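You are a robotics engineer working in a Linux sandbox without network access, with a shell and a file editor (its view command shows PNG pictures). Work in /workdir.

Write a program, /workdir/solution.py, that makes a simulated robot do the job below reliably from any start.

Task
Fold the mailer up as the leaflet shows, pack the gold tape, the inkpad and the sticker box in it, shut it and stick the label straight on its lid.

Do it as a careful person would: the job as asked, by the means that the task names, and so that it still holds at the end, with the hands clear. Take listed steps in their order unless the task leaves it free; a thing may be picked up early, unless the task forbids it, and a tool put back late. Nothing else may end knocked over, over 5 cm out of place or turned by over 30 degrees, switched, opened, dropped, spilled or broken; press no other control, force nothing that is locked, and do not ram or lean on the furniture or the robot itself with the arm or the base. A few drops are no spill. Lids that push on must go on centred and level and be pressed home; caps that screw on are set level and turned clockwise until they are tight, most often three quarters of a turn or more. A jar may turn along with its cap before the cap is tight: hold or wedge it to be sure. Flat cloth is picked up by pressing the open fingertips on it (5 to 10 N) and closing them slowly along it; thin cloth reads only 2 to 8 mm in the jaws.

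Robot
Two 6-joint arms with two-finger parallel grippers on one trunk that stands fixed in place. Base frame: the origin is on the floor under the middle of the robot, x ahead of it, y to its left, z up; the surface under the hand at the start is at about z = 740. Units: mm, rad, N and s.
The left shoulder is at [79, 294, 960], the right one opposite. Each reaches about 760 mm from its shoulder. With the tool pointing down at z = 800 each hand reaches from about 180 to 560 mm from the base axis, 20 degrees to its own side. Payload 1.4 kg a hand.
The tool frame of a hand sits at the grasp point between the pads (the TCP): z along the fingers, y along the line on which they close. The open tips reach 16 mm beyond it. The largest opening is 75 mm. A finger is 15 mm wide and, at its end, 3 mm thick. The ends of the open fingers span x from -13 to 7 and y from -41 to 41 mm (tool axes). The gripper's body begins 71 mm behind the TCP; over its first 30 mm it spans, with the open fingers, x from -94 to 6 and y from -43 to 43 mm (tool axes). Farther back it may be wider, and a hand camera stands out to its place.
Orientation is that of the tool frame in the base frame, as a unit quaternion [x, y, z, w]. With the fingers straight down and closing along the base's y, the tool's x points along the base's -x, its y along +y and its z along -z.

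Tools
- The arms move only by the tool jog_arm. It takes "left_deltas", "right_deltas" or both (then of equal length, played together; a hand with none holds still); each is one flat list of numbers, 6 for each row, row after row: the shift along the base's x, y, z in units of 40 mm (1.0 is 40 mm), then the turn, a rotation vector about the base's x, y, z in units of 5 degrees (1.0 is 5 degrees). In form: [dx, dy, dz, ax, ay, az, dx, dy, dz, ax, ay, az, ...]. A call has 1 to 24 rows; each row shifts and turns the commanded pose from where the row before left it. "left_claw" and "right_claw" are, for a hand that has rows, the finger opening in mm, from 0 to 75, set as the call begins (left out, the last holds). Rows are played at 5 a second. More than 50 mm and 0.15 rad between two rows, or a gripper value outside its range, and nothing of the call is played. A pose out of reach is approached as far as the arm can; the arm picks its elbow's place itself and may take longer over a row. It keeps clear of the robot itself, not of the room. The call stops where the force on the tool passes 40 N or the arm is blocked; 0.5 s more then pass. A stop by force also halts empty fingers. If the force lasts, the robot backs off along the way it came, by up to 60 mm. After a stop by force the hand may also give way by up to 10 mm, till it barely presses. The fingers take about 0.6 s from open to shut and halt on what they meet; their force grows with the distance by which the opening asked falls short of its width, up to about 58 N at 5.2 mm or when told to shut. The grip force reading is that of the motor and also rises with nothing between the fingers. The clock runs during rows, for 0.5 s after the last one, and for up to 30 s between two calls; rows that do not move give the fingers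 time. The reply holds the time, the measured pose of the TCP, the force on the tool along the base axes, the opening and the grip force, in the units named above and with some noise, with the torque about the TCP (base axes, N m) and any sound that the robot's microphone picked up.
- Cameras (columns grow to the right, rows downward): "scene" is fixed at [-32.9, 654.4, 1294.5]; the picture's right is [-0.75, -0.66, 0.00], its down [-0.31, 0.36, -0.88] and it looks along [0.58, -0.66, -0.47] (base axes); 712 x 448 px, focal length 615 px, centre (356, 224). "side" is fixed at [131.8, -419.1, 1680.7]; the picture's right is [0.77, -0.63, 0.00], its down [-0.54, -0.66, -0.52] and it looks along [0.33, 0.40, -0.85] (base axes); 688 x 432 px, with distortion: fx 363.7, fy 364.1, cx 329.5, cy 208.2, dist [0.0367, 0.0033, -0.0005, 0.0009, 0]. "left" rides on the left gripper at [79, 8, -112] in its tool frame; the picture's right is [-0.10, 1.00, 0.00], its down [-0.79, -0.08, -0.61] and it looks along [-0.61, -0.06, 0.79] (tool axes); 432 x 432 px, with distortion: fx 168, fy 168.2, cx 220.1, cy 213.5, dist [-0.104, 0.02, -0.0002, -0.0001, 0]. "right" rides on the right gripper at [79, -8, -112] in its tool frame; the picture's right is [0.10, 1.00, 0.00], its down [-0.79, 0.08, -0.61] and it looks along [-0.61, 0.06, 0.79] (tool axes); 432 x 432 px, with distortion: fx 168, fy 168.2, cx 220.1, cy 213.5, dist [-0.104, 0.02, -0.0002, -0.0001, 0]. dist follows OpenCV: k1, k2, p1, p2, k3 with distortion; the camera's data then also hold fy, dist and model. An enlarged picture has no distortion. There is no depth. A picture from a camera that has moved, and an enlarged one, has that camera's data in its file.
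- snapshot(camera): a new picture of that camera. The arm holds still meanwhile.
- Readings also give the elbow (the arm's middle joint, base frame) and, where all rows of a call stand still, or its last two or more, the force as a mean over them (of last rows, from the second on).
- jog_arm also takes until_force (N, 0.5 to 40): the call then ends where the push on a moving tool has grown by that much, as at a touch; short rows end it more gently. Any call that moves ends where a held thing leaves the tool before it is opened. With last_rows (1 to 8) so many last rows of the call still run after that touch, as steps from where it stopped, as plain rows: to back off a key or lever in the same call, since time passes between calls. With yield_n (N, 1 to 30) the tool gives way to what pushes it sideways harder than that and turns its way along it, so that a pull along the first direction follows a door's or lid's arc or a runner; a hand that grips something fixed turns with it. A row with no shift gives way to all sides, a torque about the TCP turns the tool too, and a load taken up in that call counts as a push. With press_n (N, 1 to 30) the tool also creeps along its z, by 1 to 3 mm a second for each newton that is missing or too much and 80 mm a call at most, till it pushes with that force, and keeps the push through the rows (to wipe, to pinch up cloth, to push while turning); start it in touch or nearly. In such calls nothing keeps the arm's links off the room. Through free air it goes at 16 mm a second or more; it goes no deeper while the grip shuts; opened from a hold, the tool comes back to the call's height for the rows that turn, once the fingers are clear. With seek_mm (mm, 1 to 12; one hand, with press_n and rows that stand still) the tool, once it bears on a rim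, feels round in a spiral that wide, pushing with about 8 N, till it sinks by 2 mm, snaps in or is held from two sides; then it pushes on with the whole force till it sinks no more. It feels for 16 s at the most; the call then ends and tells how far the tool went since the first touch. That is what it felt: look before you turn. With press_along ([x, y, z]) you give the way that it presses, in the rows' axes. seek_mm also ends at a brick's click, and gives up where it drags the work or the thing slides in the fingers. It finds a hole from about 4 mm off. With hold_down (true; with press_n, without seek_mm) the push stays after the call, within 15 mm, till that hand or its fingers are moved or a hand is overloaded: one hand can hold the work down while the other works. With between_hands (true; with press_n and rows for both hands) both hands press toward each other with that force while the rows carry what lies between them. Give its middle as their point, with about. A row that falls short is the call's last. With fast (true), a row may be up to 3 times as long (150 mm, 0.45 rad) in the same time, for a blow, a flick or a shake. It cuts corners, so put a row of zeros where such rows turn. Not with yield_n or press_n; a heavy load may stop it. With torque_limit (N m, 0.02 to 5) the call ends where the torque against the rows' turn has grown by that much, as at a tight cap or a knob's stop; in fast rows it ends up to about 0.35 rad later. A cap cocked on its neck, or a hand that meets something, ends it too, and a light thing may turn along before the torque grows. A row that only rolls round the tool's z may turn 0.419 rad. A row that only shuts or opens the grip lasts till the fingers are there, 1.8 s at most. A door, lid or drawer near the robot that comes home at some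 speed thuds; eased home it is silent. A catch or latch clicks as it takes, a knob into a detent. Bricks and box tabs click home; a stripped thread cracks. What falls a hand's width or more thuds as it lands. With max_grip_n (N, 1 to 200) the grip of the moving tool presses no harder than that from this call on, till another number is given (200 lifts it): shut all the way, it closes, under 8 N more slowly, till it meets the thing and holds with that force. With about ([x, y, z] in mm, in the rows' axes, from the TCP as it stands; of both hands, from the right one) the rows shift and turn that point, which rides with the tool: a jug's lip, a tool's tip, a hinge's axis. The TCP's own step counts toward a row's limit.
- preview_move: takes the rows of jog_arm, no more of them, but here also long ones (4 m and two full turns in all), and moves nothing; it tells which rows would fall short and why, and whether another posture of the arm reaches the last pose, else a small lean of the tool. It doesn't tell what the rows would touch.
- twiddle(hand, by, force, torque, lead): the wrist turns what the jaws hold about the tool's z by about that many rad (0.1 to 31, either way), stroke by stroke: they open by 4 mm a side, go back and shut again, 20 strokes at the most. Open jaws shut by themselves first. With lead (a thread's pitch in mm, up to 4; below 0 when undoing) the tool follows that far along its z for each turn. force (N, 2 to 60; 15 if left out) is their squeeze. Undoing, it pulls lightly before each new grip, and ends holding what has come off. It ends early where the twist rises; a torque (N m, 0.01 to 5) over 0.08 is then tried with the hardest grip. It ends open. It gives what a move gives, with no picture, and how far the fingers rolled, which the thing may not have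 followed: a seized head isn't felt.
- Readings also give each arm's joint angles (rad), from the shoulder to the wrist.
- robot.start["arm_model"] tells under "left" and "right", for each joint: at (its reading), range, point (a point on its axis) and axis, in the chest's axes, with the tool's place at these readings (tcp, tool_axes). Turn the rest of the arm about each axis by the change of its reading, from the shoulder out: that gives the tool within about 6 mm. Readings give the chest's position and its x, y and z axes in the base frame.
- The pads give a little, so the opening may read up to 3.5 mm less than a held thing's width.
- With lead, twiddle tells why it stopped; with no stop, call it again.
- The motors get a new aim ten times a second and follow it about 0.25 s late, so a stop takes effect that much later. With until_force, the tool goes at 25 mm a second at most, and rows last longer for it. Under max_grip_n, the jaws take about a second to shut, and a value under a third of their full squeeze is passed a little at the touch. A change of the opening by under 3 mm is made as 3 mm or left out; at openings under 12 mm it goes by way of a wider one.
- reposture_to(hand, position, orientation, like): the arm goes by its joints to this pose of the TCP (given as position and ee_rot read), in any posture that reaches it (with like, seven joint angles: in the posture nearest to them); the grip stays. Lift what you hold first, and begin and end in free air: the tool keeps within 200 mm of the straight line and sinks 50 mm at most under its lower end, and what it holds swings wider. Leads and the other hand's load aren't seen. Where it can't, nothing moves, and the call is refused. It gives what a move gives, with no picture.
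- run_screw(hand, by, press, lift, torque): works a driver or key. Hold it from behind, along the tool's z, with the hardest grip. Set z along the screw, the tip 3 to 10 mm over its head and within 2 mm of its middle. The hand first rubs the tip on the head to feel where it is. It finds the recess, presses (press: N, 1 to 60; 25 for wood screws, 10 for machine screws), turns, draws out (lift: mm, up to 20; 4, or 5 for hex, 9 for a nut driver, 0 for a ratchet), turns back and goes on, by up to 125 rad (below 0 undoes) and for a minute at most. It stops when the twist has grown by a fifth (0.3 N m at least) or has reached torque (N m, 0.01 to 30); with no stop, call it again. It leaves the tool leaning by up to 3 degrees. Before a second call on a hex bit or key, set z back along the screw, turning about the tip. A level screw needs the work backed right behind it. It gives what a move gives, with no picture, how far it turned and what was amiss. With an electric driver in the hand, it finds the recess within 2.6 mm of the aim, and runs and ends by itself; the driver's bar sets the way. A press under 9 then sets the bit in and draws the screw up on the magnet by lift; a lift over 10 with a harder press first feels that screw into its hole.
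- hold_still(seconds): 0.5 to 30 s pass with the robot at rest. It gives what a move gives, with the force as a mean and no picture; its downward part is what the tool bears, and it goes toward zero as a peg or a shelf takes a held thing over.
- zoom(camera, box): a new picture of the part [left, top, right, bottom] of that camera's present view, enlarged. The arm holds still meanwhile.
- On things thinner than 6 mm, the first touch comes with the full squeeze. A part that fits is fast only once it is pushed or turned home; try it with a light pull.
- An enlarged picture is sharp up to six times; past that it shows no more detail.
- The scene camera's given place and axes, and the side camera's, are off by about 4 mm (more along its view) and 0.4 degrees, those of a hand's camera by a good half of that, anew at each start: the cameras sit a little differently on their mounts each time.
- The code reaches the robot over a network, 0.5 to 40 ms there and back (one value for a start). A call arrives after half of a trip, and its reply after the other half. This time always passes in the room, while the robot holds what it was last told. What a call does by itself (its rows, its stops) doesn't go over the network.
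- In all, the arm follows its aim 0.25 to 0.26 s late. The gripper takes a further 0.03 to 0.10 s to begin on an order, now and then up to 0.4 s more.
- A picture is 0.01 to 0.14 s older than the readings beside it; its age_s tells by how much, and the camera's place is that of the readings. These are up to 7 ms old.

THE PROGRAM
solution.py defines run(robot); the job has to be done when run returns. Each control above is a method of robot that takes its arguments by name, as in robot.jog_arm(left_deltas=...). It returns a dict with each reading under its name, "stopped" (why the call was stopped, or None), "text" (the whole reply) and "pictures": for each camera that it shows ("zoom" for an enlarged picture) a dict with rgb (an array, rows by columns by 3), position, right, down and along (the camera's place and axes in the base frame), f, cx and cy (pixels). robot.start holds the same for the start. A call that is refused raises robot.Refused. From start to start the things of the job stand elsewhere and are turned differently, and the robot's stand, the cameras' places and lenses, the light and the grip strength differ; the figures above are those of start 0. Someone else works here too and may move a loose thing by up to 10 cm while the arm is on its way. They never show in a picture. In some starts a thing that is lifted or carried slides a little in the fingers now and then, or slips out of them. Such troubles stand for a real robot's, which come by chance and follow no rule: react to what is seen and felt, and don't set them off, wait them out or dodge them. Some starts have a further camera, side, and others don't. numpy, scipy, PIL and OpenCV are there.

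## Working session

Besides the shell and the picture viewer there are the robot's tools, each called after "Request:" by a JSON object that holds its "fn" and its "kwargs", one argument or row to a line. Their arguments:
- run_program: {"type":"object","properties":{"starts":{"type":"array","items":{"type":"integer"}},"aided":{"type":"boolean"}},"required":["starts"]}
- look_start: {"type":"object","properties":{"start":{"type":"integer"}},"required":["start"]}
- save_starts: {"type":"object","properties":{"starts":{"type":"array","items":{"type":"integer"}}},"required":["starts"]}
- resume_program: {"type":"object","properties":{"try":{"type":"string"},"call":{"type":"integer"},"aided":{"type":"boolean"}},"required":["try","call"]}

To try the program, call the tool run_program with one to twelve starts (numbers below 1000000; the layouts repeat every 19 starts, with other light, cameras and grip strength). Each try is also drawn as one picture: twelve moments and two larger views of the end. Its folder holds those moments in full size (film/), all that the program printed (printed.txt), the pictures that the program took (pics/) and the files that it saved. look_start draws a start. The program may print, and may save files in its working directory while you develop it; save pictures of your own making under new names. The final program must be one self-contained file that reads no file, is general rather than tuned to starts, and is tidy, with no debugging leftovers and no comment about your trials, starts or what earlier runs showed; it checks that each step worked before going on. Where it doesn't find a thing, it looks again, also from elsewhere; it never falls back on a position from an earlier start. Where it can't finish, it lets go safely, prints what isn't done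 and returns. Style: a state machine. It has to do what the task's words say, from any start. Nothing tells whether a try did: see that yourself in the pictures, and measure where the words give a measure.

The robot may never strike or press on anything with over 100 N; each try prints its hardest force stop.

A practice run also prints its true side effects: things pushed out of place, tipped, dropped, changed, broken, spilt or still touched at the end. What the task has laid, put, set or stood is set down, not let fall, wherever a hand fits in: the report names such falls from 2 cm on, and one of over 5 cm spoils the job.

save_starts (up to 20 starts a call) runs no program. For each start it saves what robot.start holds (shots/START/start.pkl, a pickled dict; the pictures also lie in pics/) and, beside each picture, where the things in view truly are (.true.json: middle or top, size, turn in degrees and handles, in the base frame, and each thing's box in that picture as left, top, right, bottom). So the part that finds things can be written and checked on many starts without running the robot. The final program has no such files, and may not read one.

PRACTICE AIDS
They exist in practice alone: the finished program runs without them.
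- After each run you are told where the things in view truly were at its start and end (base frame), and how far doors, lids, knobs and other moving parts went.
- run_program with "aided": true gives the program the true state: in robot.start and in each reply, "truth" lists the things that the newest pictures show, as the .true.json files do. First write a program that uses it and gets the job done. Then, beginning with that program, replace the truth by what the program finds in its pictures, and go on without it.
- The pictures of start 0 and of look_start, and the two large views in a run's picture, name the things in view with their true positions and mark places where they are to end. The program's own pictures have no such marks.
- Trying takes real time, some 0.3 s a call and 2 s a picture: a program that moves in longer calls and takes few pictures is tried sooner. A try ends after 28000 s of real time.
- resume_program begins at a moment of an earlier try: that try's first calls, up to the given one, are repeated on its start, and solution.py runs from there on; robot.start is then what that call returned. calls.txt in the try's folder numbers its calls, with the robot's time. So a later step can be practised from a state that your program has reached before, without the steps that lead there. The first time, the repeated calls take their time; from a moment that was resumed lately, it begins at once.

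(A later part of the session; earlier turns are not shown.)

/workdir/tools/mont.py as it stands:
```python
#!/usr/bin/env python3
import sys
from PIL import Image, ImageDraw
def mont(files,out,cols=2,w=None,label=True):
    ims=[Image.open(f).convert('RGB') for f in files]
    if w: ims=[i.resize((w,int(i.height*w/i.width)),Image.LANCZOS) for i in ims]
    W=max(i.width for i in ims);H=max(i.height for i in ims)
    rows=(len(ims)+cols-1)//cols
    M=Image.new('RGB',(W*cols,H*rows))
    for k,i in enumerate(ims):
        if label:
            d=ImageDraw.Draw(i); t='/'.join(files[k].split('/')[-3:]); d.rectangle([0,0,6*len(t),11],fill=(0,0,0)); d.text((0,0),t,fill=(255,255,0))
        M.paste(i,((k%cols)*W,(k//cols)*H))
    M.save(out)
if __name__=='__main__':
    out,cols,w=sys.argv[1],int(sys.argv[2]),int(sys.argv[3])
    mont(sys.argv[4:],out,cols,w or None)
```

View /tmp/m.png

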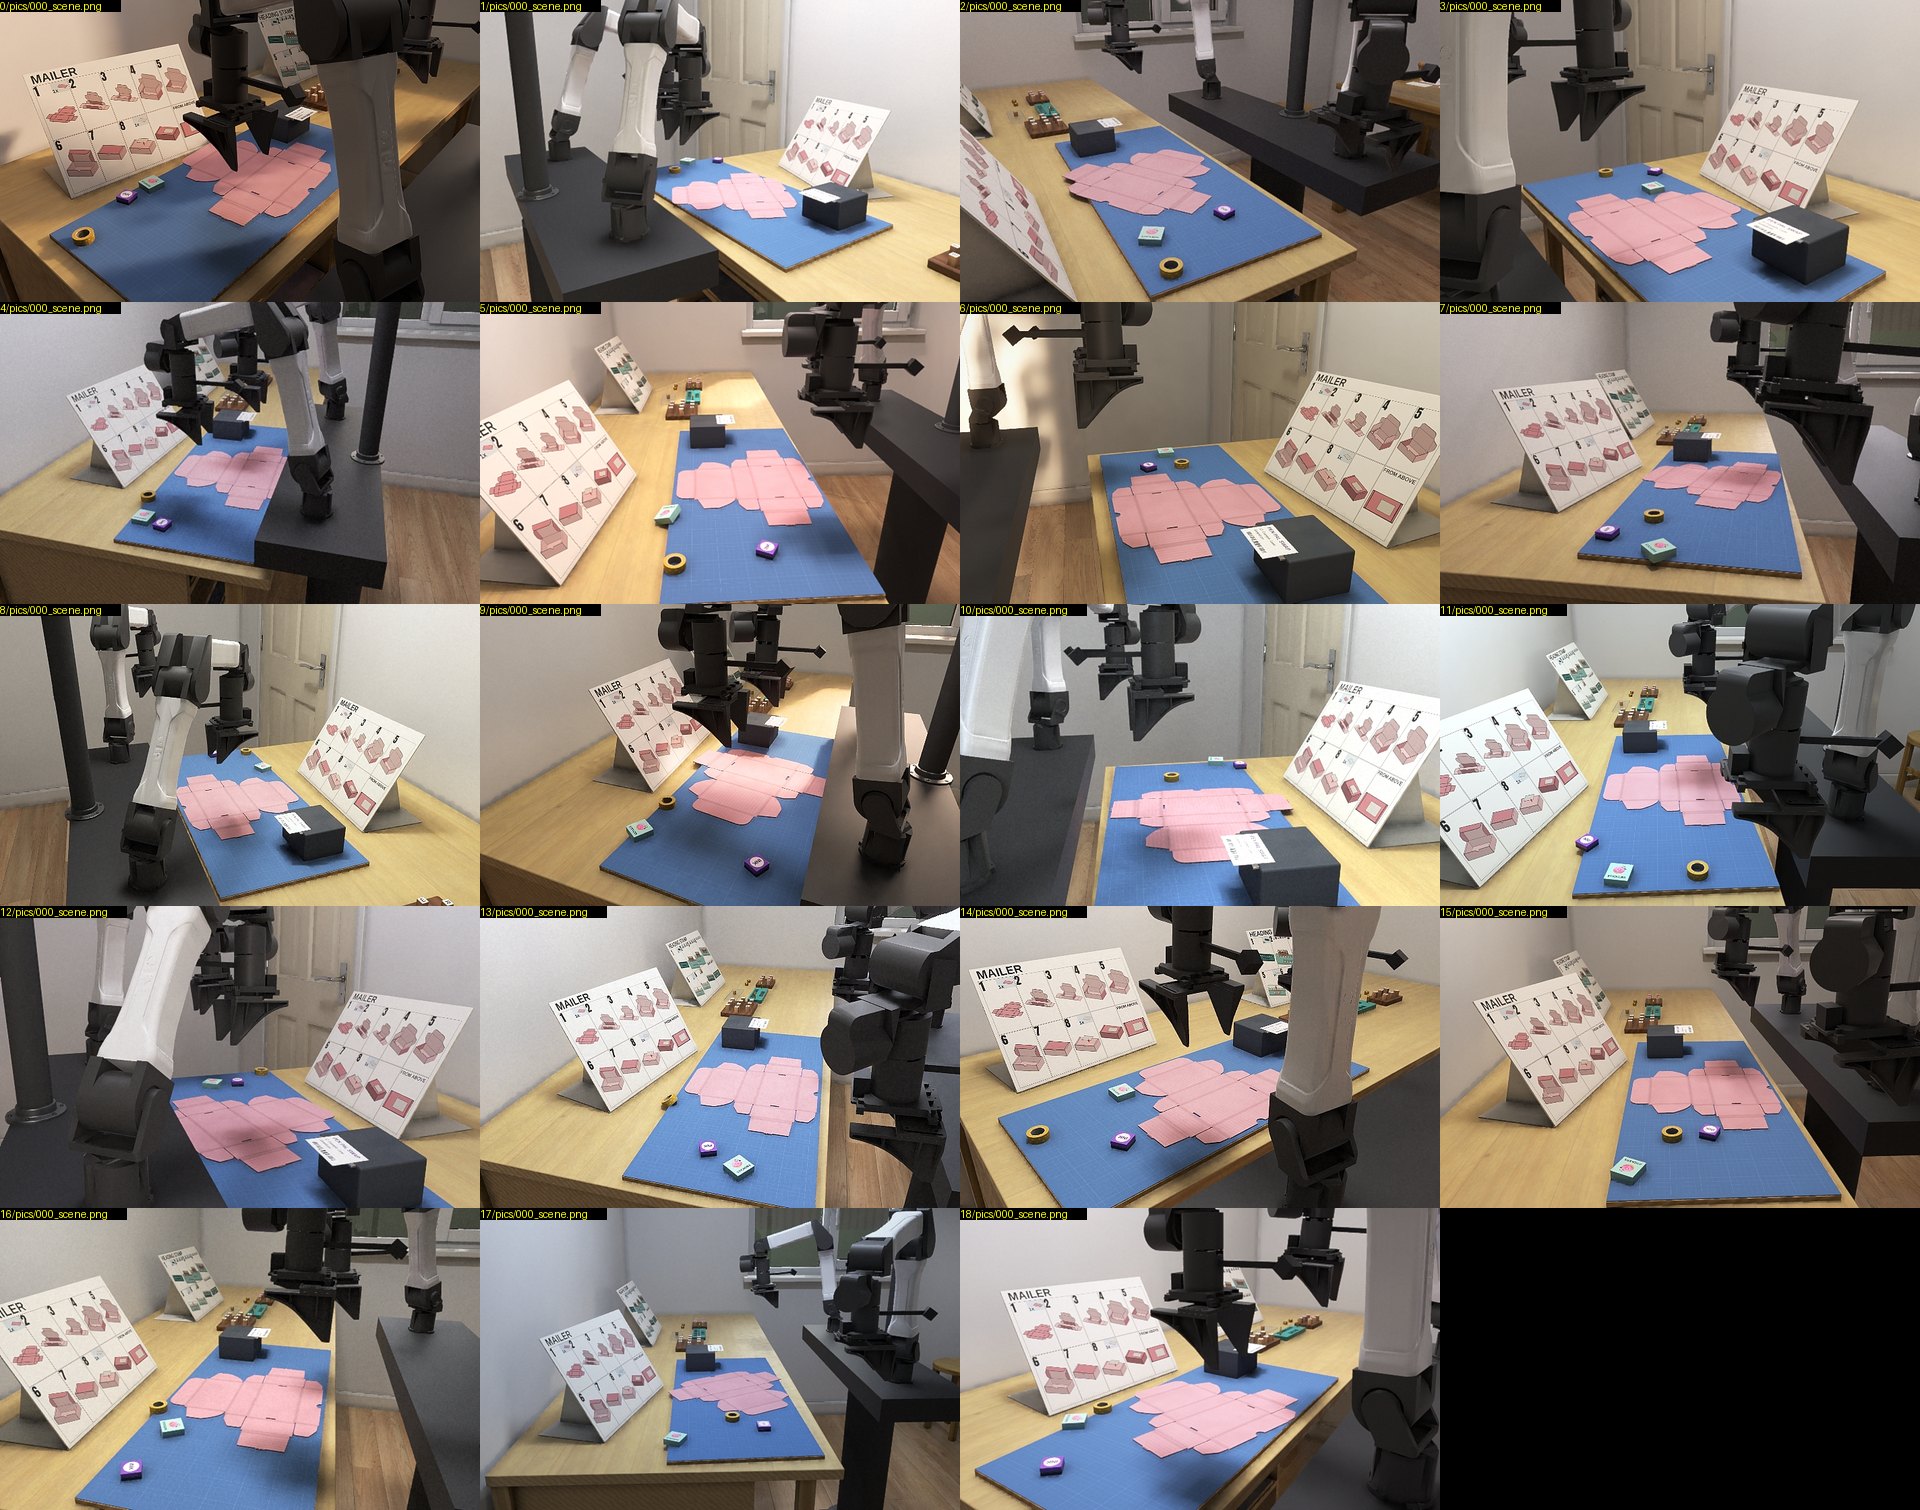

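```bash
cd /workdir; cat > tools/geo.py <<'EOF'
import json,glob,pickle,numpy as np,collections
A=collections.defaultdict(lambda:collections.defaultdict(list))
for s in range(19):
    T={}
    for f in glob.glob(f'shots/{s}/pics/*.true.json'):
        d=json.load(open(f))
        for t in (d if isinstance(d,list) else d['things']): T[t['name']]=t
    m=T['mailer'];c=np.array(m['centre']);a=np.radians(m['yaw']+90)
    R=np.array([[np.cos(a),-np.sin(a),0],[np.sin(a),np.cos(a),0],[0,0,1]])
    for n,t in T.items():
        if 'pivot' in t:
            A[n]['c'].append((t['centre']-c)@R);A[n]['p'].append((t['pivot']-c)@R);A[n]['ax'].append(np.array(t['axis'])@R)
            if 'handles' in t:A[n]['h'].append((t['handles'][0]-c)@R)
            A[n]['so'].append(t['shut_open'])
    st=pickle.load(open(f'shots/{s}/start.pkl','rb'))
    p=st['pictures']['side'];q=st['pictures']['scene']
    print(s,T.get('blue project board',{}).get('centre'),T.get('blue project board',{}).get('yaw'),T.get('label feeder'), p['position'],p['f'],p['rgb'].shape,q['f'],q['rgb'].shape,st['pictures']['left']['f'],st['pictures']['left']['rgb'].shape,st['left_position'],st['right_position'],st['chest position'])
for n in A: print(n,len(A[n]['c']),{k:np.round(np.mean(v,0),1).tolist() for k,v in A[n].items()})
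EOF
python3 tools/geo.py;  tools/mont.py /tmp/m.png 4 480 $(for i in $(seq 0 18); do echo shots/$i/pics/000_side.png; done)
```

```text
0 [516.0, 10.0, 746.0] -89.0 None [ 131.8 -419.1 1680.7] 363.7 (432, 688, 3) 615.4 (448, 712, 3) 168.0 (432, 432, 3) [346.5, 189.5, 966.1] [273.2, -442.3, 962.4] [-0.1, -0.1, 959.8]
1 None None None [ 931.4  930.7 1748.4] 590.5 (432, 688, 3) 615.4 (448, 712, 3) 168.0 (432, 432, 3) [359.0, 307.6, 966.5] [269.2, -40.6, 966.3] [-0.0, 0.1, 959.9]
2 None None {'name': 'label feeder', 'centre': [481.0, -301.0, 789.0], 'size': [120.0, 118.0, 75.0], 'yaw': -91.0, 'tilt': 0, 'foot_top_z': [752.0, 827.0], 'box': [-2, 227, 32, 266]} [ 210.9  608.4 1653. ] 480.0 (432, 688, 3) 602.6 (448, 712, 3) 168.0 (432, 432, 3) [233.4, 496.3, 963.4] [285.1, -424.3, 964.5] [0.1, 0.1, 960.0]
3 [484.0, 24.0, 746.0] -89.0 None [ 957.2  528.2 1544.9] 497.2 (432, 688, 3) 615.4 (448, 712, 3) 168.0 (432, 432, 3) [228.7, 500.4, 986.7] [259.2, -84.0, 998.4] [0.1, 0.1, 960.1]
4 [335.0, -25.0, 746.0] -89.0 None [ 115.5 -664.8 1433.4] 522.4 (432, 688, 3) 615.4 (448, 712, 3) 168.0 (432, 432, 3) [343.3, 195.7, 966.2] [265.1, -71.0, 966.1] [0.1, 0.1, 960.1]
5 None None None [ 598.8 -466.5 1639. ] 458.3 (432, 688, 3) 557.7 (448, 712, 3) 168.0 (432, 432, 3) [356.5, 292.6, 966.0] [271.2, -18.1, 966.5] [0.0, 0.1, 960.0]
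6 None None None [ 723.1 -508.6 1519.4] 458.6 (432, 688, 3) 615.4 (448, 712, 3) 168.0 (432, 432, 3) [282.9, 278.9, 989.6] [271.1, -45.0, 1002.0] [-0.2, -0.1, 959.9]
7 [434.0, -60.0, 746.0] -92.0 None [ 219.2  608.5 1623.9] 450.7 (432, 688, 3) 615.4 (448, 712, 3) 168.0 (432, 432, 3) [257.8, 468.2, 963.6] [310.3, -116.9, 966.8] [0.1, -0.0, 960.1]
8 [388.0, 129.0, 746.0] -90.0 {'name': 'label feeder', 'centre': [475.0, -161.0, 789.0], 'size': [120.0, 118.0, 75.0], 'yaw': -90.0, 'tilt': 0, 'foot_top_z': [752.0, 827.0], 'box': [-2, 226, 57, 264]} [ 570.2  756.9 1552.9] 404.4 (432, 688, 3) 615.4 (448, 712, 3) 168.0 (432, 432, 3) [160.2, 532.5, 1015.4] [269.1, 11.6, 968.0] [-0.1, 0.1, 960.1]
9 [336.0, 11.0, 746.0] -92.0 None [ 826.9  229.9 1588. ] 507.1 (432, 688, 3) 497.2 (448, 712, 3) 168.0 (432, 432, 3) [330.7, 217.2, 989.0] [318.1, -102.7, 966.5] [-0.2, -0.1, 960.0]
10 [386.0, 51.0, 746.0] -92.0 None [ 797.3  579.6 1600.1] 464.2 (432, 688, 3) 615.4 (448, 712, 3) 168.0 (432, 432, 3) [192.0, 528.5, 963.2] [267.7, -31.7, 967.6] [0.1, 0.0, 960.0]
11 [396.0, -8.0, 746.0] -87.0 None [ 723.2 -832.8 1729.3] 590.5 (432, 688, 3) 579.5 (448, 712, 3) 168.0 (432, 432, 3) [221.8, 507.7, 963.0] [266.8, -38.3, 967.4] [0.1, 0.0, 959.8]
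12 [355.0, 77.0, 746.0] -93.0 None [ 813.4 -287.7 1552.8] 507.6 (432, 688, 3) 615.4 (448, 712, 3) 168.0 (432, 432, 3) [326.2, 407.7, 967.8] [267.7, 27.6, 967.6] [-0.1, 0.0, 960.2]
13 [543.0, 30.0, 746.0] -89.0 None [ 137.3  732.8 1988.7] 519.0 (432, 688, 3) 581.2 (448, 712, 3) 168.0 (432, 432, 3) [231.7, 499.5, 963.0] [267.8, -53.4, 966.7] [0.0, 0.1, 959.9]
14 None None None [-288.7  982.2 2060.4] 590.5 (432, 688, 3) 615.4 (448, 712, 3) 168.0 (432, 432, 3) [301.6, 258.4, 997.0] [269.3, -26.0, 967.0] [0.0, -0.2, 959.9]
15 [391.0, 71.0, 746.0] -90.0 None [ 842.4 -592.7 1819.4] 590.5 (432, 688, 3) 583.4 (448, 712, 3) 168.0 (432, 432, 3) [197.8, 523.1, 963.2] [269.4, -37.1, 966.8] [0.2, 0.0, 960.0]
16 None None None [-370.5  985.4 1881. ] 590.5 (432, 688, 3) 563.9 (448, 712, 3) 168.0 (432, 432, 3) [324.5, 225.5, 1005.2] [263.1, -62.3, 966.4] [-0.0, 0.0, 960.0]
17 None None {'name': 'label feeder', 'centre': [614.0, -167.0, 789.0], 'size': [120.0, 118.0, 75.0], 'yaw': -88.0, 'tilt': 0, 'foot_top_z': [752.0, 827.0], 'box': [32, 275, 91, 314]} [ 286.8  799.6 1565.4] 513.7 (432, 688, 3) 615.4 (448, 712, 3) 168.0 (432, 432, 3) [212.0, 515.7, 964.0] [297.5, -400.4, 962.1] [0.1, 0.3, 959.9]
18 None None None [ 292.7  980.5 1664.9] 590.5 (432, 688, 3) 615.4 (448, 712, 3) 168.0 (432, 432, 3) [304.5, 254.2, 965.6] [266.3, -66.1, 1012.4] [-0.0, 0.1, 960.2]
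mailer left inner wall 10 {'c': [0.4, 173.4, 0.0], 'p': [0.3, 148.4, 0.0], 'ax': [1.0, -0.0, 0.0], 'h': [0.3, 190.7, 0.0], 'so': [90.0, 0.0]}
mailer left front ear 14 {'c': [-75.3, 109.7, 0.0], 'p': [-77.4, 87.4, 0.0], 'ax': [1.0, -0.0, 0.0], 'h': [-71.4, 127.0, 0.0], 'so': [90.0, 0.0]}
mailer left wall top 10 {'c': [0.6, 145.4, 0.0], 'p': [0.6, 141.8, 0.0], 'ax': [1.0, -0.0, 0.0], 'so': [90.0, 0.0]}
mailer left outer wall 12 {'c': [0.4, 116.3, 0.0], 'p': [0.4, 90.9, 0.0], 'ax': [1.0, -0.0, 0.0], 'so': [90.0, 0.0]}
mailer left back ear 6 {'c': [76.3, 109.5, 0.0], 'p': [78.1, 87.1, 0.0], 'ax': [1.0, -0.0, 0.0], 'h': [72.5, 126.5, 0.0], 'so': [90.0, 0.0]}
mailer front wall 15 {'c': [-76.7, 0.2, 0.0], 'p': [-51.4, 0.0, 0.0], 'ax': [0.0, 1.0, 0.0], 'so': [90.0, 0.0]}
mailer right front ear 16 {'c': [-75.8, -109.5, 0.0], 'p': [-77.8, -87.2, 0.0], 'ax': [-1.0, 0.0, 0.0], 'h': [-72.1, -126.8, 0.0], 'so': [90.0, 0.0]}
mailer right inner wall 14 {'c': [-0.5, -173.4, 0.0], 'p': [-0.5, -148.7, 0.0], 'ax': [-1.0, 0.0, 0.0], 'h': [-0.4, -190.8, 0.0], 'so': [90.0, 0.0]}
mailer left lid wing 3 {'c': [153.3, 97.7, 0.0], 'p': [150.6, 79.5, 0.0], 'ax': [1.0, -0.0, 0.0], 'h': [164.3, 113.4, 0.0], 'so': [90.0, 0.0]}
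mailer tuck flap 5 {'c': [224.3, 0.0, 0.0], 'p': [202.3, 0.1, 0.0], 'ax': [-0.0, -1.0, 0.0], 'h': [238.2, -0.1, 0.0], 'so': [90.0, 0.0]}
mailer right lid wing 4 {'c': [153.2, -97.9, 0.0], 'p': [150.8, -79.0, 0.0], 'ax': [-1.0, 0.0, 0.0], 'h': [164.1, -113.2, 0.0], 'so': [90.0, 0.0]}
mailer lid 2 {'c': [152.7, 0.2, 0.0], 'p': [102.3, 0.2, 0.0], 'ax': [-0.0, -1.0, 0.0], 'so': [90.0, 0.0]}
mailer back wall 11 {'c': [77.1, 0.1, 0.0], 'p': [51.7, 0.1, 0.0], 'ax': [-0.0, -1.0, 0.0], 'so': [90.0, 0.0]}
mailer right back ear 13 {'c': [75.5, -109.8, 0.0], 'p': [77.7, -87.5, 0.0], 'ax': [-1.0, 0.0, 0.0], 'h': [71.7, -127.0, 0.0], 'so': [90.0, 0.0]}
mailer right outer wall 15 {'c': [-0.1, -116.7, 0.0], 'p': [0.0, -90.8, 0.0], 'ax': [-1.0, 0.0, 0.0], 'so': [90.0, 0.0]}
mailer right wall top 14 {'c': [-0.3, -145.4, 0.0], 'p': [-0.3, -141.9, 0.0], 'ax': [-1.0, 0.0, 0.0], 'so': [90.0, 0.0]}
```

View /tmp/m.png

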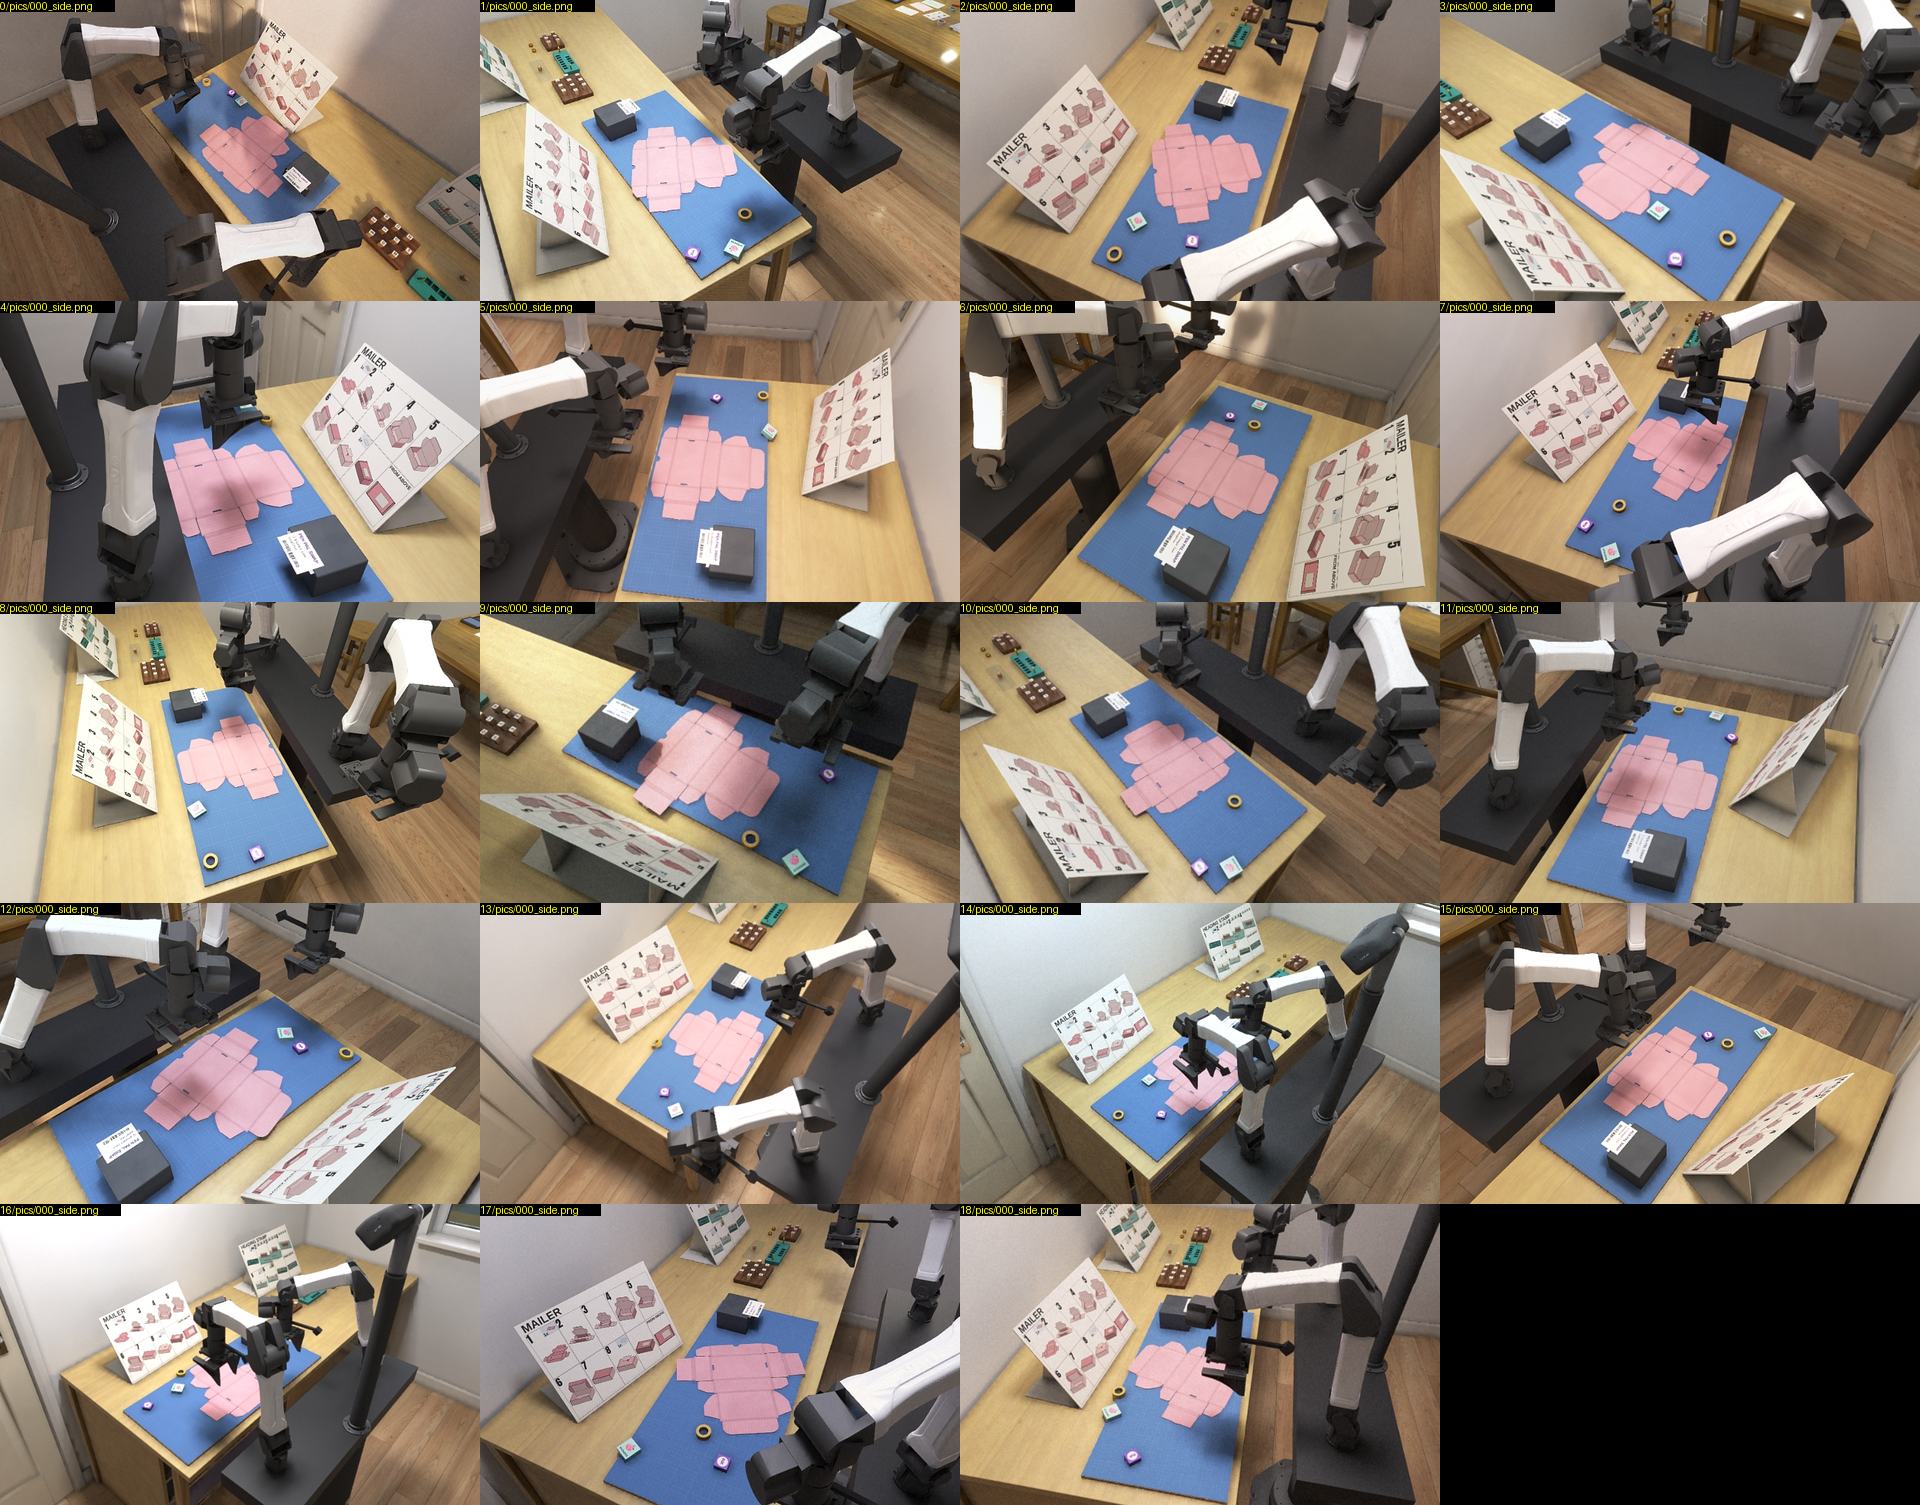

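```bash
cd /workdir; pip list 2>/dev/null | head -40; which gcc g++ cc; cat > solution.py <<'EOF'
import numpy as np, time, os
from scipy.spatial.transform import Rotation as Rot
def proj(p,P):
    d=np.array(P)-p['position']; z=d@p['along']
    return np.array([p['cx']+p['f']*(d@p['right'])/z,p['cy']+p['f']*(d@p['down'])/z])
def run(robot):
    t=time.process_time(); a=np.random.rand(600,600); [a@a for _ in range(5)]; print('cpu',time.process_time()-t)
    sc=robot.start['pictures']['scene']
    def look(r,h=60):
        P=np.array(r['left_position'])+Rot.from_quat(r['left_ee_rot']).apply([-20,0,-45])
        u=proj(sc,P)
        robot.zoom(camera='scene',box=[max(0,u[0]-h),max(0,u[1]-h),u[0]+h,u[1]+h])
    t=time.time()
    r=robot.jog_arm(left_deltas=[0,0,0,0,0,0]); print(r['text'],list(r), list(r['pictures']),time.time()-t)
    for d in ([0,0,-1,0,0,0],[0,0,0,0,0,0],[0.05,0,0,0,0,0],[0.05,0,0,0,0,0],[0.05,0,0,0,0,0],[0.05,0,0,0,0,0],[-0.05,0,0,0,0,0],[-0.05,0,0,0,0,0],[-0.05,0,0,0,0,0],[-0.05,0,0,0,0,0],[0,0,0.05,0,0,0],[0,0,0.05,0,0,0],[0,0,0.05,0,0,0],[0,0,0.05,0,0,0]):
        t=time.time();r=robot.jog_arm(left_deltas=d); print(d,r['time'],r['left_position'],r['left_ee_rot'],r['left_wrist_force'],round(time.time()-t,2))
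    print(robot.preview_move(left_deltas=[10,0,0,0,0,0])['text'])
    r=robot.jog_arm(left_deltas=[0,0,0,0,0,1]*8); print(r['text']); look(r,70)
    r=robot.jog_arm(left_deltas=[0,0,0,0,0,0]*3,left_claw=0); print(r['text']); look(r,70); look(r,200)
    robot.snapshot(camera='left')
    r=robot.jog_arm(left_deltas=[0,0,0,0,0,-1]*18); look(r,70);look(r,200)
    r=robot.jog_arm(left_deltas=[0,0,0,0,0,0]*3,left_claw=75); look(r,70)
    robot.snapshot(camera='left')
EOF
```

```text
which: no gcc in (/usr/local/sbin:/usr/local/bin:/usr/sbin:/usr/bin:/sbin:/bin)
which: no g++ in (/usr/local/sbin:/usr/local/bin:/usr/sbin:/usr/bin:/sbin:/bin)
which: no cc in (/usr/local/sbin:/usr/local/bin:/usr/sbin:/usr/bin:/sbin:/bin)
```

Request:
{"fn": "run_program", "kwargs": {
  "starts": [14]
}}

```text
start 14: the program ran to its end; ended at 21 s after 28 calls; force stops 0; side effects: none; picture: runs/003_start14/film.png
truly, at the start (base frame, mm): mailer middle [430.0, 93.0, 753.0], turned -89.0 degrees; gold tape middle [555.0, 457.0, 760.0], turned 120.0 degrees; mailer inside top [434.0, 93.0, 755.0], turned -89.0 degrees; inkpad middle [437.0, 343.0, 760.0], turned 31.0 degrees; sticker box middle [598.0, 255.0, 760.0], turned 179.0 degrees; label middle [539.0, -195.0, 827.0], turned -89.0 degrees; mailer right front ear middle [356.0, -18.0, 753.0], turned to -0.0 degrees (shut 90.0, open 0.0); mailer left front ear middle [352.0, 201.0, 753.0], turned to -0.0 degrees (shut 90.0, open 0.0); mailer front wall middle [353.0, 91.0, 753.0], turned to 0.0 degrees (shut 90.0, open 0.0); mailer right outer wall middle [432.0, -24.0, 753.0], turned to 0.0 degrees (shut 90.0, open 0.0); mailer right wall top middle [432.0, -52.0, 753.0], turned to -0.0 degrees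 (shut 90.0, open 0.0); mailer left inner wall middle [426.0, 266.0, 753.0], turned to -0.0 degrees (shut 90.0, open 0.0); mailer left wall top middle [427.0, 238.0, 753.0], turned to -0.0 degrees (shut 90.0, open 0.0); mailer right inner wall middle [433.0, -80.0, 753.0], turned to -0.0 degrees (shut 90.0, open 0.0); mailer left outer wall middle [427.0, 209.0, 753.0], turned to 0.0 degrees (shut 90.0, open 0.0); mailer right back ear middle [507.0, -15.0, 753.0], turned to 0.0 degrees (shut 90.0, open 0.0)
truly, at the end (base frame, mm): mailer middle [430.0, 93.0, 753.0], turned -89.0 degrees; gold tape middle [555.0, 457.0, 760.0], turned 120.0 degrees; mailer inside top [434.0, 93.0, 755.0], turned -89.0 degrees; inkpad middle [437.0, 343.0, 760.0], turned 31.0 degrees; sticker box middle [598.0, 255.0, 760.0], turned 179.0 degrees; label middle [539.0, -195.0, 827.0], turned -89.0 degrees; mailer left front ear middle [352.0, 201.0, 753.0], turned to -0.0 degrees (shut 90.0, open 0.0); mailer right front ear middle [356.0, -18.0, 753.0], turned to -0.0 degrees (shut 90.0, open 0.0); mailer left inner wall middle [426.0, 266.0, 753.0], turned to -0.0 degrees (shut 90.0, open 0.0); mailer left wall top middle [427.0, 238.0, 753.0], turned to -0.0 degrees (shut 90.0, open 0.0); mailer left outer wall middle [427.0, 209.0, 753.0], turned to 0.0 degrees (shut 90.0, open 0.0); mailer front wall middle [353.0, 91.0, 753.0], turned to 0.0 degrees (shut 90.0, open 0.0); mailer right outer wall middle [432.0, -24.0, 753.0], turned to 0.0 degrees (shut 90.0, open 0.0); mailer right wall top middle [432.0, -52.0, 753.0], turned to -0.0 degrees (shut 90.0, open 0.0); mailer right inner wall middle [433.0, -80.0, 753.0], turned to -0.0 degrees (shut 90.0, open 0.0); mailer left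 back ear middle [503.0, 204.0, 753.0], turned to 0.0 degrees (shut 90.0, open 0.0)
truly, parts that move: mailer right front ear turns from 90 (shut) to 0 (open) degrees: -0 at the start, -0 to -0 on the way, -0 at the end; mailer left front ear turns from 90 (shut) to 0 (open) degrees: -0 at the start, -0 to -0 on the way, -0 at the end; mailer front wall turns from 90 (shut) to 0 (open) degrees: 0 at the start, 0 to 0 on the way, 0 at the end; mailer right outer wall turns from 90 (shut) to 0 (open) degrees: 0 at the start, 0 to 0 on the way, 0 at the end; mailer right wall top turns from 90 (shut) to 0 (open) degrees: -0 at the start, -0 to -0 on the way, -0 at the end; mailer left inner wall turns from 90 (shut) to 0 (open) degrees: -0 at the start, -0 to -0 on the way, -0 at the end; mailer left wall top turns from 90 (shut) to 0 (open) degrees: -0 at the start, -0 to -0 on the way, -0 at the end; mailer right inner wall turns from 90 (shut) to 0 (open) degrees: -0 at the start, -0 to -0 on the way, -0 at the end
 [-1.4, 0.7, -1.1] 0.54
[-0.05, 0, 0, 0, 0, 0] 6.7 [303.1, 258.4, 956.7] [0.002, 1.0, 0.006, -0.004] [0.0, 0.4, -0.5] 0.37
[-0.05, 0, 0, 0, 0, 0] 7.4 [303.0, 258.5, 956.7] [0.002, 1.0, 0.006, -0.004] [1.6, 0.3, -0.3] 0.36
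[-0.05, 0, 0, 0, 0, 0] 8.2 [302.7, 258.4, 956.5] [0.002, 1.0, 0.006, -0.005] [2.6, -0.2, 1.1] 0.36
[0, 0, 0.05, 0, 0, 0] 8.9 [302.5, 258.5, 956.5] [0.002, 1.0, 0.006, -0.005] [2.1, 0.3, 0.7] 0.36
[0, 0, 0.05, 0, 0, 0] 9.6 [302.3, 258.3, 956.6] [0.002, 1.0, 0.006, -0.005] [1.3, 0.1, 0.6] 0.36
[0, 0, 0.05, 0, 0, 0] 10.4 [302.2, 258.6, 956.7] [0.003, 1.0, 0.006, -0.006] [0.3, 0.8, -0.6] 0.37
[0, 0, 0.05, 0, 0, 0] 11.1 [300.4, 258.5, 957.3] [0.003, 1.0, 0.007, -0.009] [0.5, 0.4, -0.7] 0.48
left hand would fall short: row 1 (row 1: joint 4 at its end (1 is at the shoulder); short by 239.0 mm and 0.0 rad; no clear posture reaches the last pose from here)
time: 13.3
left_position: [306.2, 257.4, 963.1]
left_ee_rot: [-0.32, 0.947, 0.005, 0.002]
left_wrist_force: [2.2, 0.2, 1.1]
left_ft_torque: [0.01, -0.02, -0.06]
left_grip_width: 75.0
left_grasp_force: 0.0
left_joint angles: [0.063, 0.038, 0.0, 1.852, 1.251, 1.581, 0.716]
left_elbow: [90.0, 298.1, 1224.0]
right_position: [269.2, -25.9, 967.0]
right_ee_rot: [-0.008, 1.0, 0.002, -0.001]
right_wrist_force: [0.1, -1.1, 0.4]
right_ft_torque: [0.01, 0.0, -0.02]
right_grip_width: 75.0
right_grasp_force: 0.0
right_joint angles: [0.826, 0.393, 0.0, 1.405, 1.342, 1.567, 0.808]
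right_elbow: [142.0, -211.3, 1204.1]
left joints allow a turn about the tool's z of: [2.967, -1.222]
chest position: [0.0, -0.2, 959.9]
chest axes: [[1.0, 0.0, 0.0], [0.0, 1.0, 0.0], [0.0, 0.0, 1.0]]
time: 14.8
left_position: [306.0, 257.9, 963.6]
left_ee_rot: [-0.334, 0.943, 0.005, 0.003]
left_wrist_force: [1.7, -0.3, 1.2]
left_mean force: [2.35, -0.8, 0.68]
left_ft_torque: [0.02, -0.02, -0.05]
left_grip_width: 0.0
left_grasp_force: 41.2
left_joint angles: [0.058, 0.033, 0.0, 1.855, 1.251, 1.581, 0.738]
left_elbow: [89.1, 298.1, 1223.9]
right_position: [269.2, -25.9, 967.0]
right_ee_rot: [-0.008, 1.0, 0.002, -0.001]
right_wrist_force: [-0.8, 0.1, 0.1]
right_mean force: [0.09, -0.1, -0.02]
right_ft_torque: [0.0, 0.03, 0.04]
right_grip_width: 75.0
right_grasp_force: 0.1
right_joint angles: [0.826, 0.393, 0.0, 1.405, 1.342, 1.567, 0.808]
right_elbow: [142.0, -211.3, 1204.1]
left joints allow a turn about the tool's z of: [2.967, -1.222]
chest position: [0.0, -0.2, 959.9]
chest axes: [[1.0, 0.0, 0.0], [0.0, 1.0, 0.0], [0.0, 0.0, 1.0]]
```

```bash
cd /workdir; head -42 runs/003_start14/printed.txt | cut -c1-400; ls runs/003_start14/pics | grep png; P=runs/003_start14/pics; tools/mont.py /tmp/m.png 3 600 $(ls $P/*zoom.png) $(ls $P/0[0-9][1-9]_left.png)
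```

```text
cpu 0.04729792599999999
time: 0.8
left_position: [301.7, 258.6, 997.0]
left_ee_rot: [0.003, 1.0, 0.005, 0.002]
left_wrist_force: [0.6, 0.5, 0.2]
left_mean force: [0.14, -0.01, 0.12]
left_ft_torque: [0.0, 0.04, -0.01]
left_grip_width: 75.0
left_grasp_force: 0.1
left_joint angles: [0.15, 0.063, 0.0, 1.695, 1.384, 1.581, 0.147]
left_elbow: [96.0, 295.0, 1223.0]
right_position: [269.2, -25.9, 967.0]
right_ee_rot: [-0.008, 1.0, 0.002, -0.001]
right_wrist_force: [0.3, 0.6, 0.4]
right_mean force: [0.01, 0.05, 0.32]
right_ft_torque: [0.0, 0.0, -0.01]
right_grip_width: 75.0
right_grasp_force: 0.0
right_joint angles: [0.826, 0.393, 0.0, 1.405, 1.342, 1.567, 0.808]
right_elbow: [142.0, -211.3, 1204.1]
left joints allow a turn about the tool's z of: [2.269, -1.92]
chest position: [0.0, -0.2, 959.9]
chest axes: [[1.0, 0.0, 0.0], [0.0, 1.0, 0.0], [0.0, 0.0, 1.0]] ['stopped', 'text', 'time', 'left_position', 'left_ee_rot', 'left_wrist_force', 'left_mean force', 'left_ft_torque', 'left_grip_width', 'left_grasp_force', 'left_joint angles', 'left_elbow', 'right_position', 'right_ee_rot', 'right_wrist_force', 'right_mean force', 'right_ft_torque', 'right_grip_width', 'right_grasp_force', 'right_joi
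[0, 0, -1, 0, 0, 0] 1.5 [295.2, 260.0, 962.8] [0.002, 1.0, 0.007, -0.011] [-0.7, 0.3, 0.1] 0.38
[0, 0, 0, 0, 0, 0] 2.3 [302.8, 258.8, 960.7] [0.002, 1.0, 0.005, 0.004] [1.3, -0.2, 0.7] 0.35
[0.05, 0, 0, 0, 0, 0] 3.0 [302.9, 259.2, 960.7] [0.001, 1.0, 0.005, 0.004] [0.0, -0.3, 1.4] 0.36
[0.05, 0, 0, 0, 0, 0] 3.7 [302.9, 259.1, 960.2] [0.001, 1.0, 0.005, 0.004] [-0.6, 1.2, -0.4] 0.36
[0.05, 0, 0, 0, 0, 0] 4.5 [303.0, 259.0, 958.3] [0.001, 1.0, 0.006, -0.002] [-1.7, 0.3, 0.4] 0.36
[0.05, 0, 0, 0, 0, 0] 5.2 [302.8, 259.1, 957.0] [0.001, 1.0, 0.006, -0.004] [-2.7, 0.2, -0.5] 0.37
[-0.05, 0, 0, 0, 0, 0] 6.0 [302.9, 259.1, 956.7] [0.001, 1.0, 0.006, -0.005] [-1.4, 0.7, -1.1] 0.54
[-0.05, 0, 0, 0, 0, 0] 6.7 [303.1, 258.4, 956.7] [0.002, 1.0, 0.006, -0.004] [0.0, 0.4, -0.5] 0.37
[-0.05, 0, 0, 0, 0, 0] 7.4 [303.0, 258.5, 956.7] [0.002, 1.0, 0.006, -0.004] [1.6, 0.3, -0.3] 0.36
[-0.05, 0, 0, 0, 0, 0] 8.2 [302.7, 258.4, 956.5] [0.002, 1.0, 0.006, -0.005] [2.6, -0.2, 1.1] 0.36
[0, 0, 0.05, 0, 0, 0] 8.9 [302.5, 258.5, 956.5] [0.002, 1.0, 0.006, -0.005] [2.1, 0.3, 0.7] 0.36
[0, 0, 0.05, 0, 0, 0] 9.6 [302.3, 258.3, 956.6] [0.002, 1.0, 0.006, -0.005] [1.3, 0.1, 0.6] 0.36
[0, 0, 0.05, 0, 0, 0] 10.4 [302.2, 258.6, 956.7] [0.003, 1.0, 0.006, -0.006] [0.3, 0.8, -0.6] 0.37
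[0, 0, 0.05, 0, 0, 0] 11.1 [300.4, 258.5, 957.3] [0.003, 1.0, 0.007, -0.009] [0.5, 0.4, -0.7] 0.48
left hand would fall short: row 1 (row 1: joint 4 at its end (1 is at the shoulder); short by 239.0 mm and 0.0 rad; no clear posture reaches the last pose from here)
time: 13.3
left_position: [306.2, 257.4, 963.1]
left_ee_rot: [-0.32, 0.947, 0.005, 0.002]
left_wrist_force: [2.2, 0.2, 1.1]
000_left.png
000_right.png
000_scene.png
000_side.png
020_zoom.png
022_zoom.png
023_zoom.png
024_left.png
027_zoom.png
028_zoom.png
030_zoom.png
031_left.png
```

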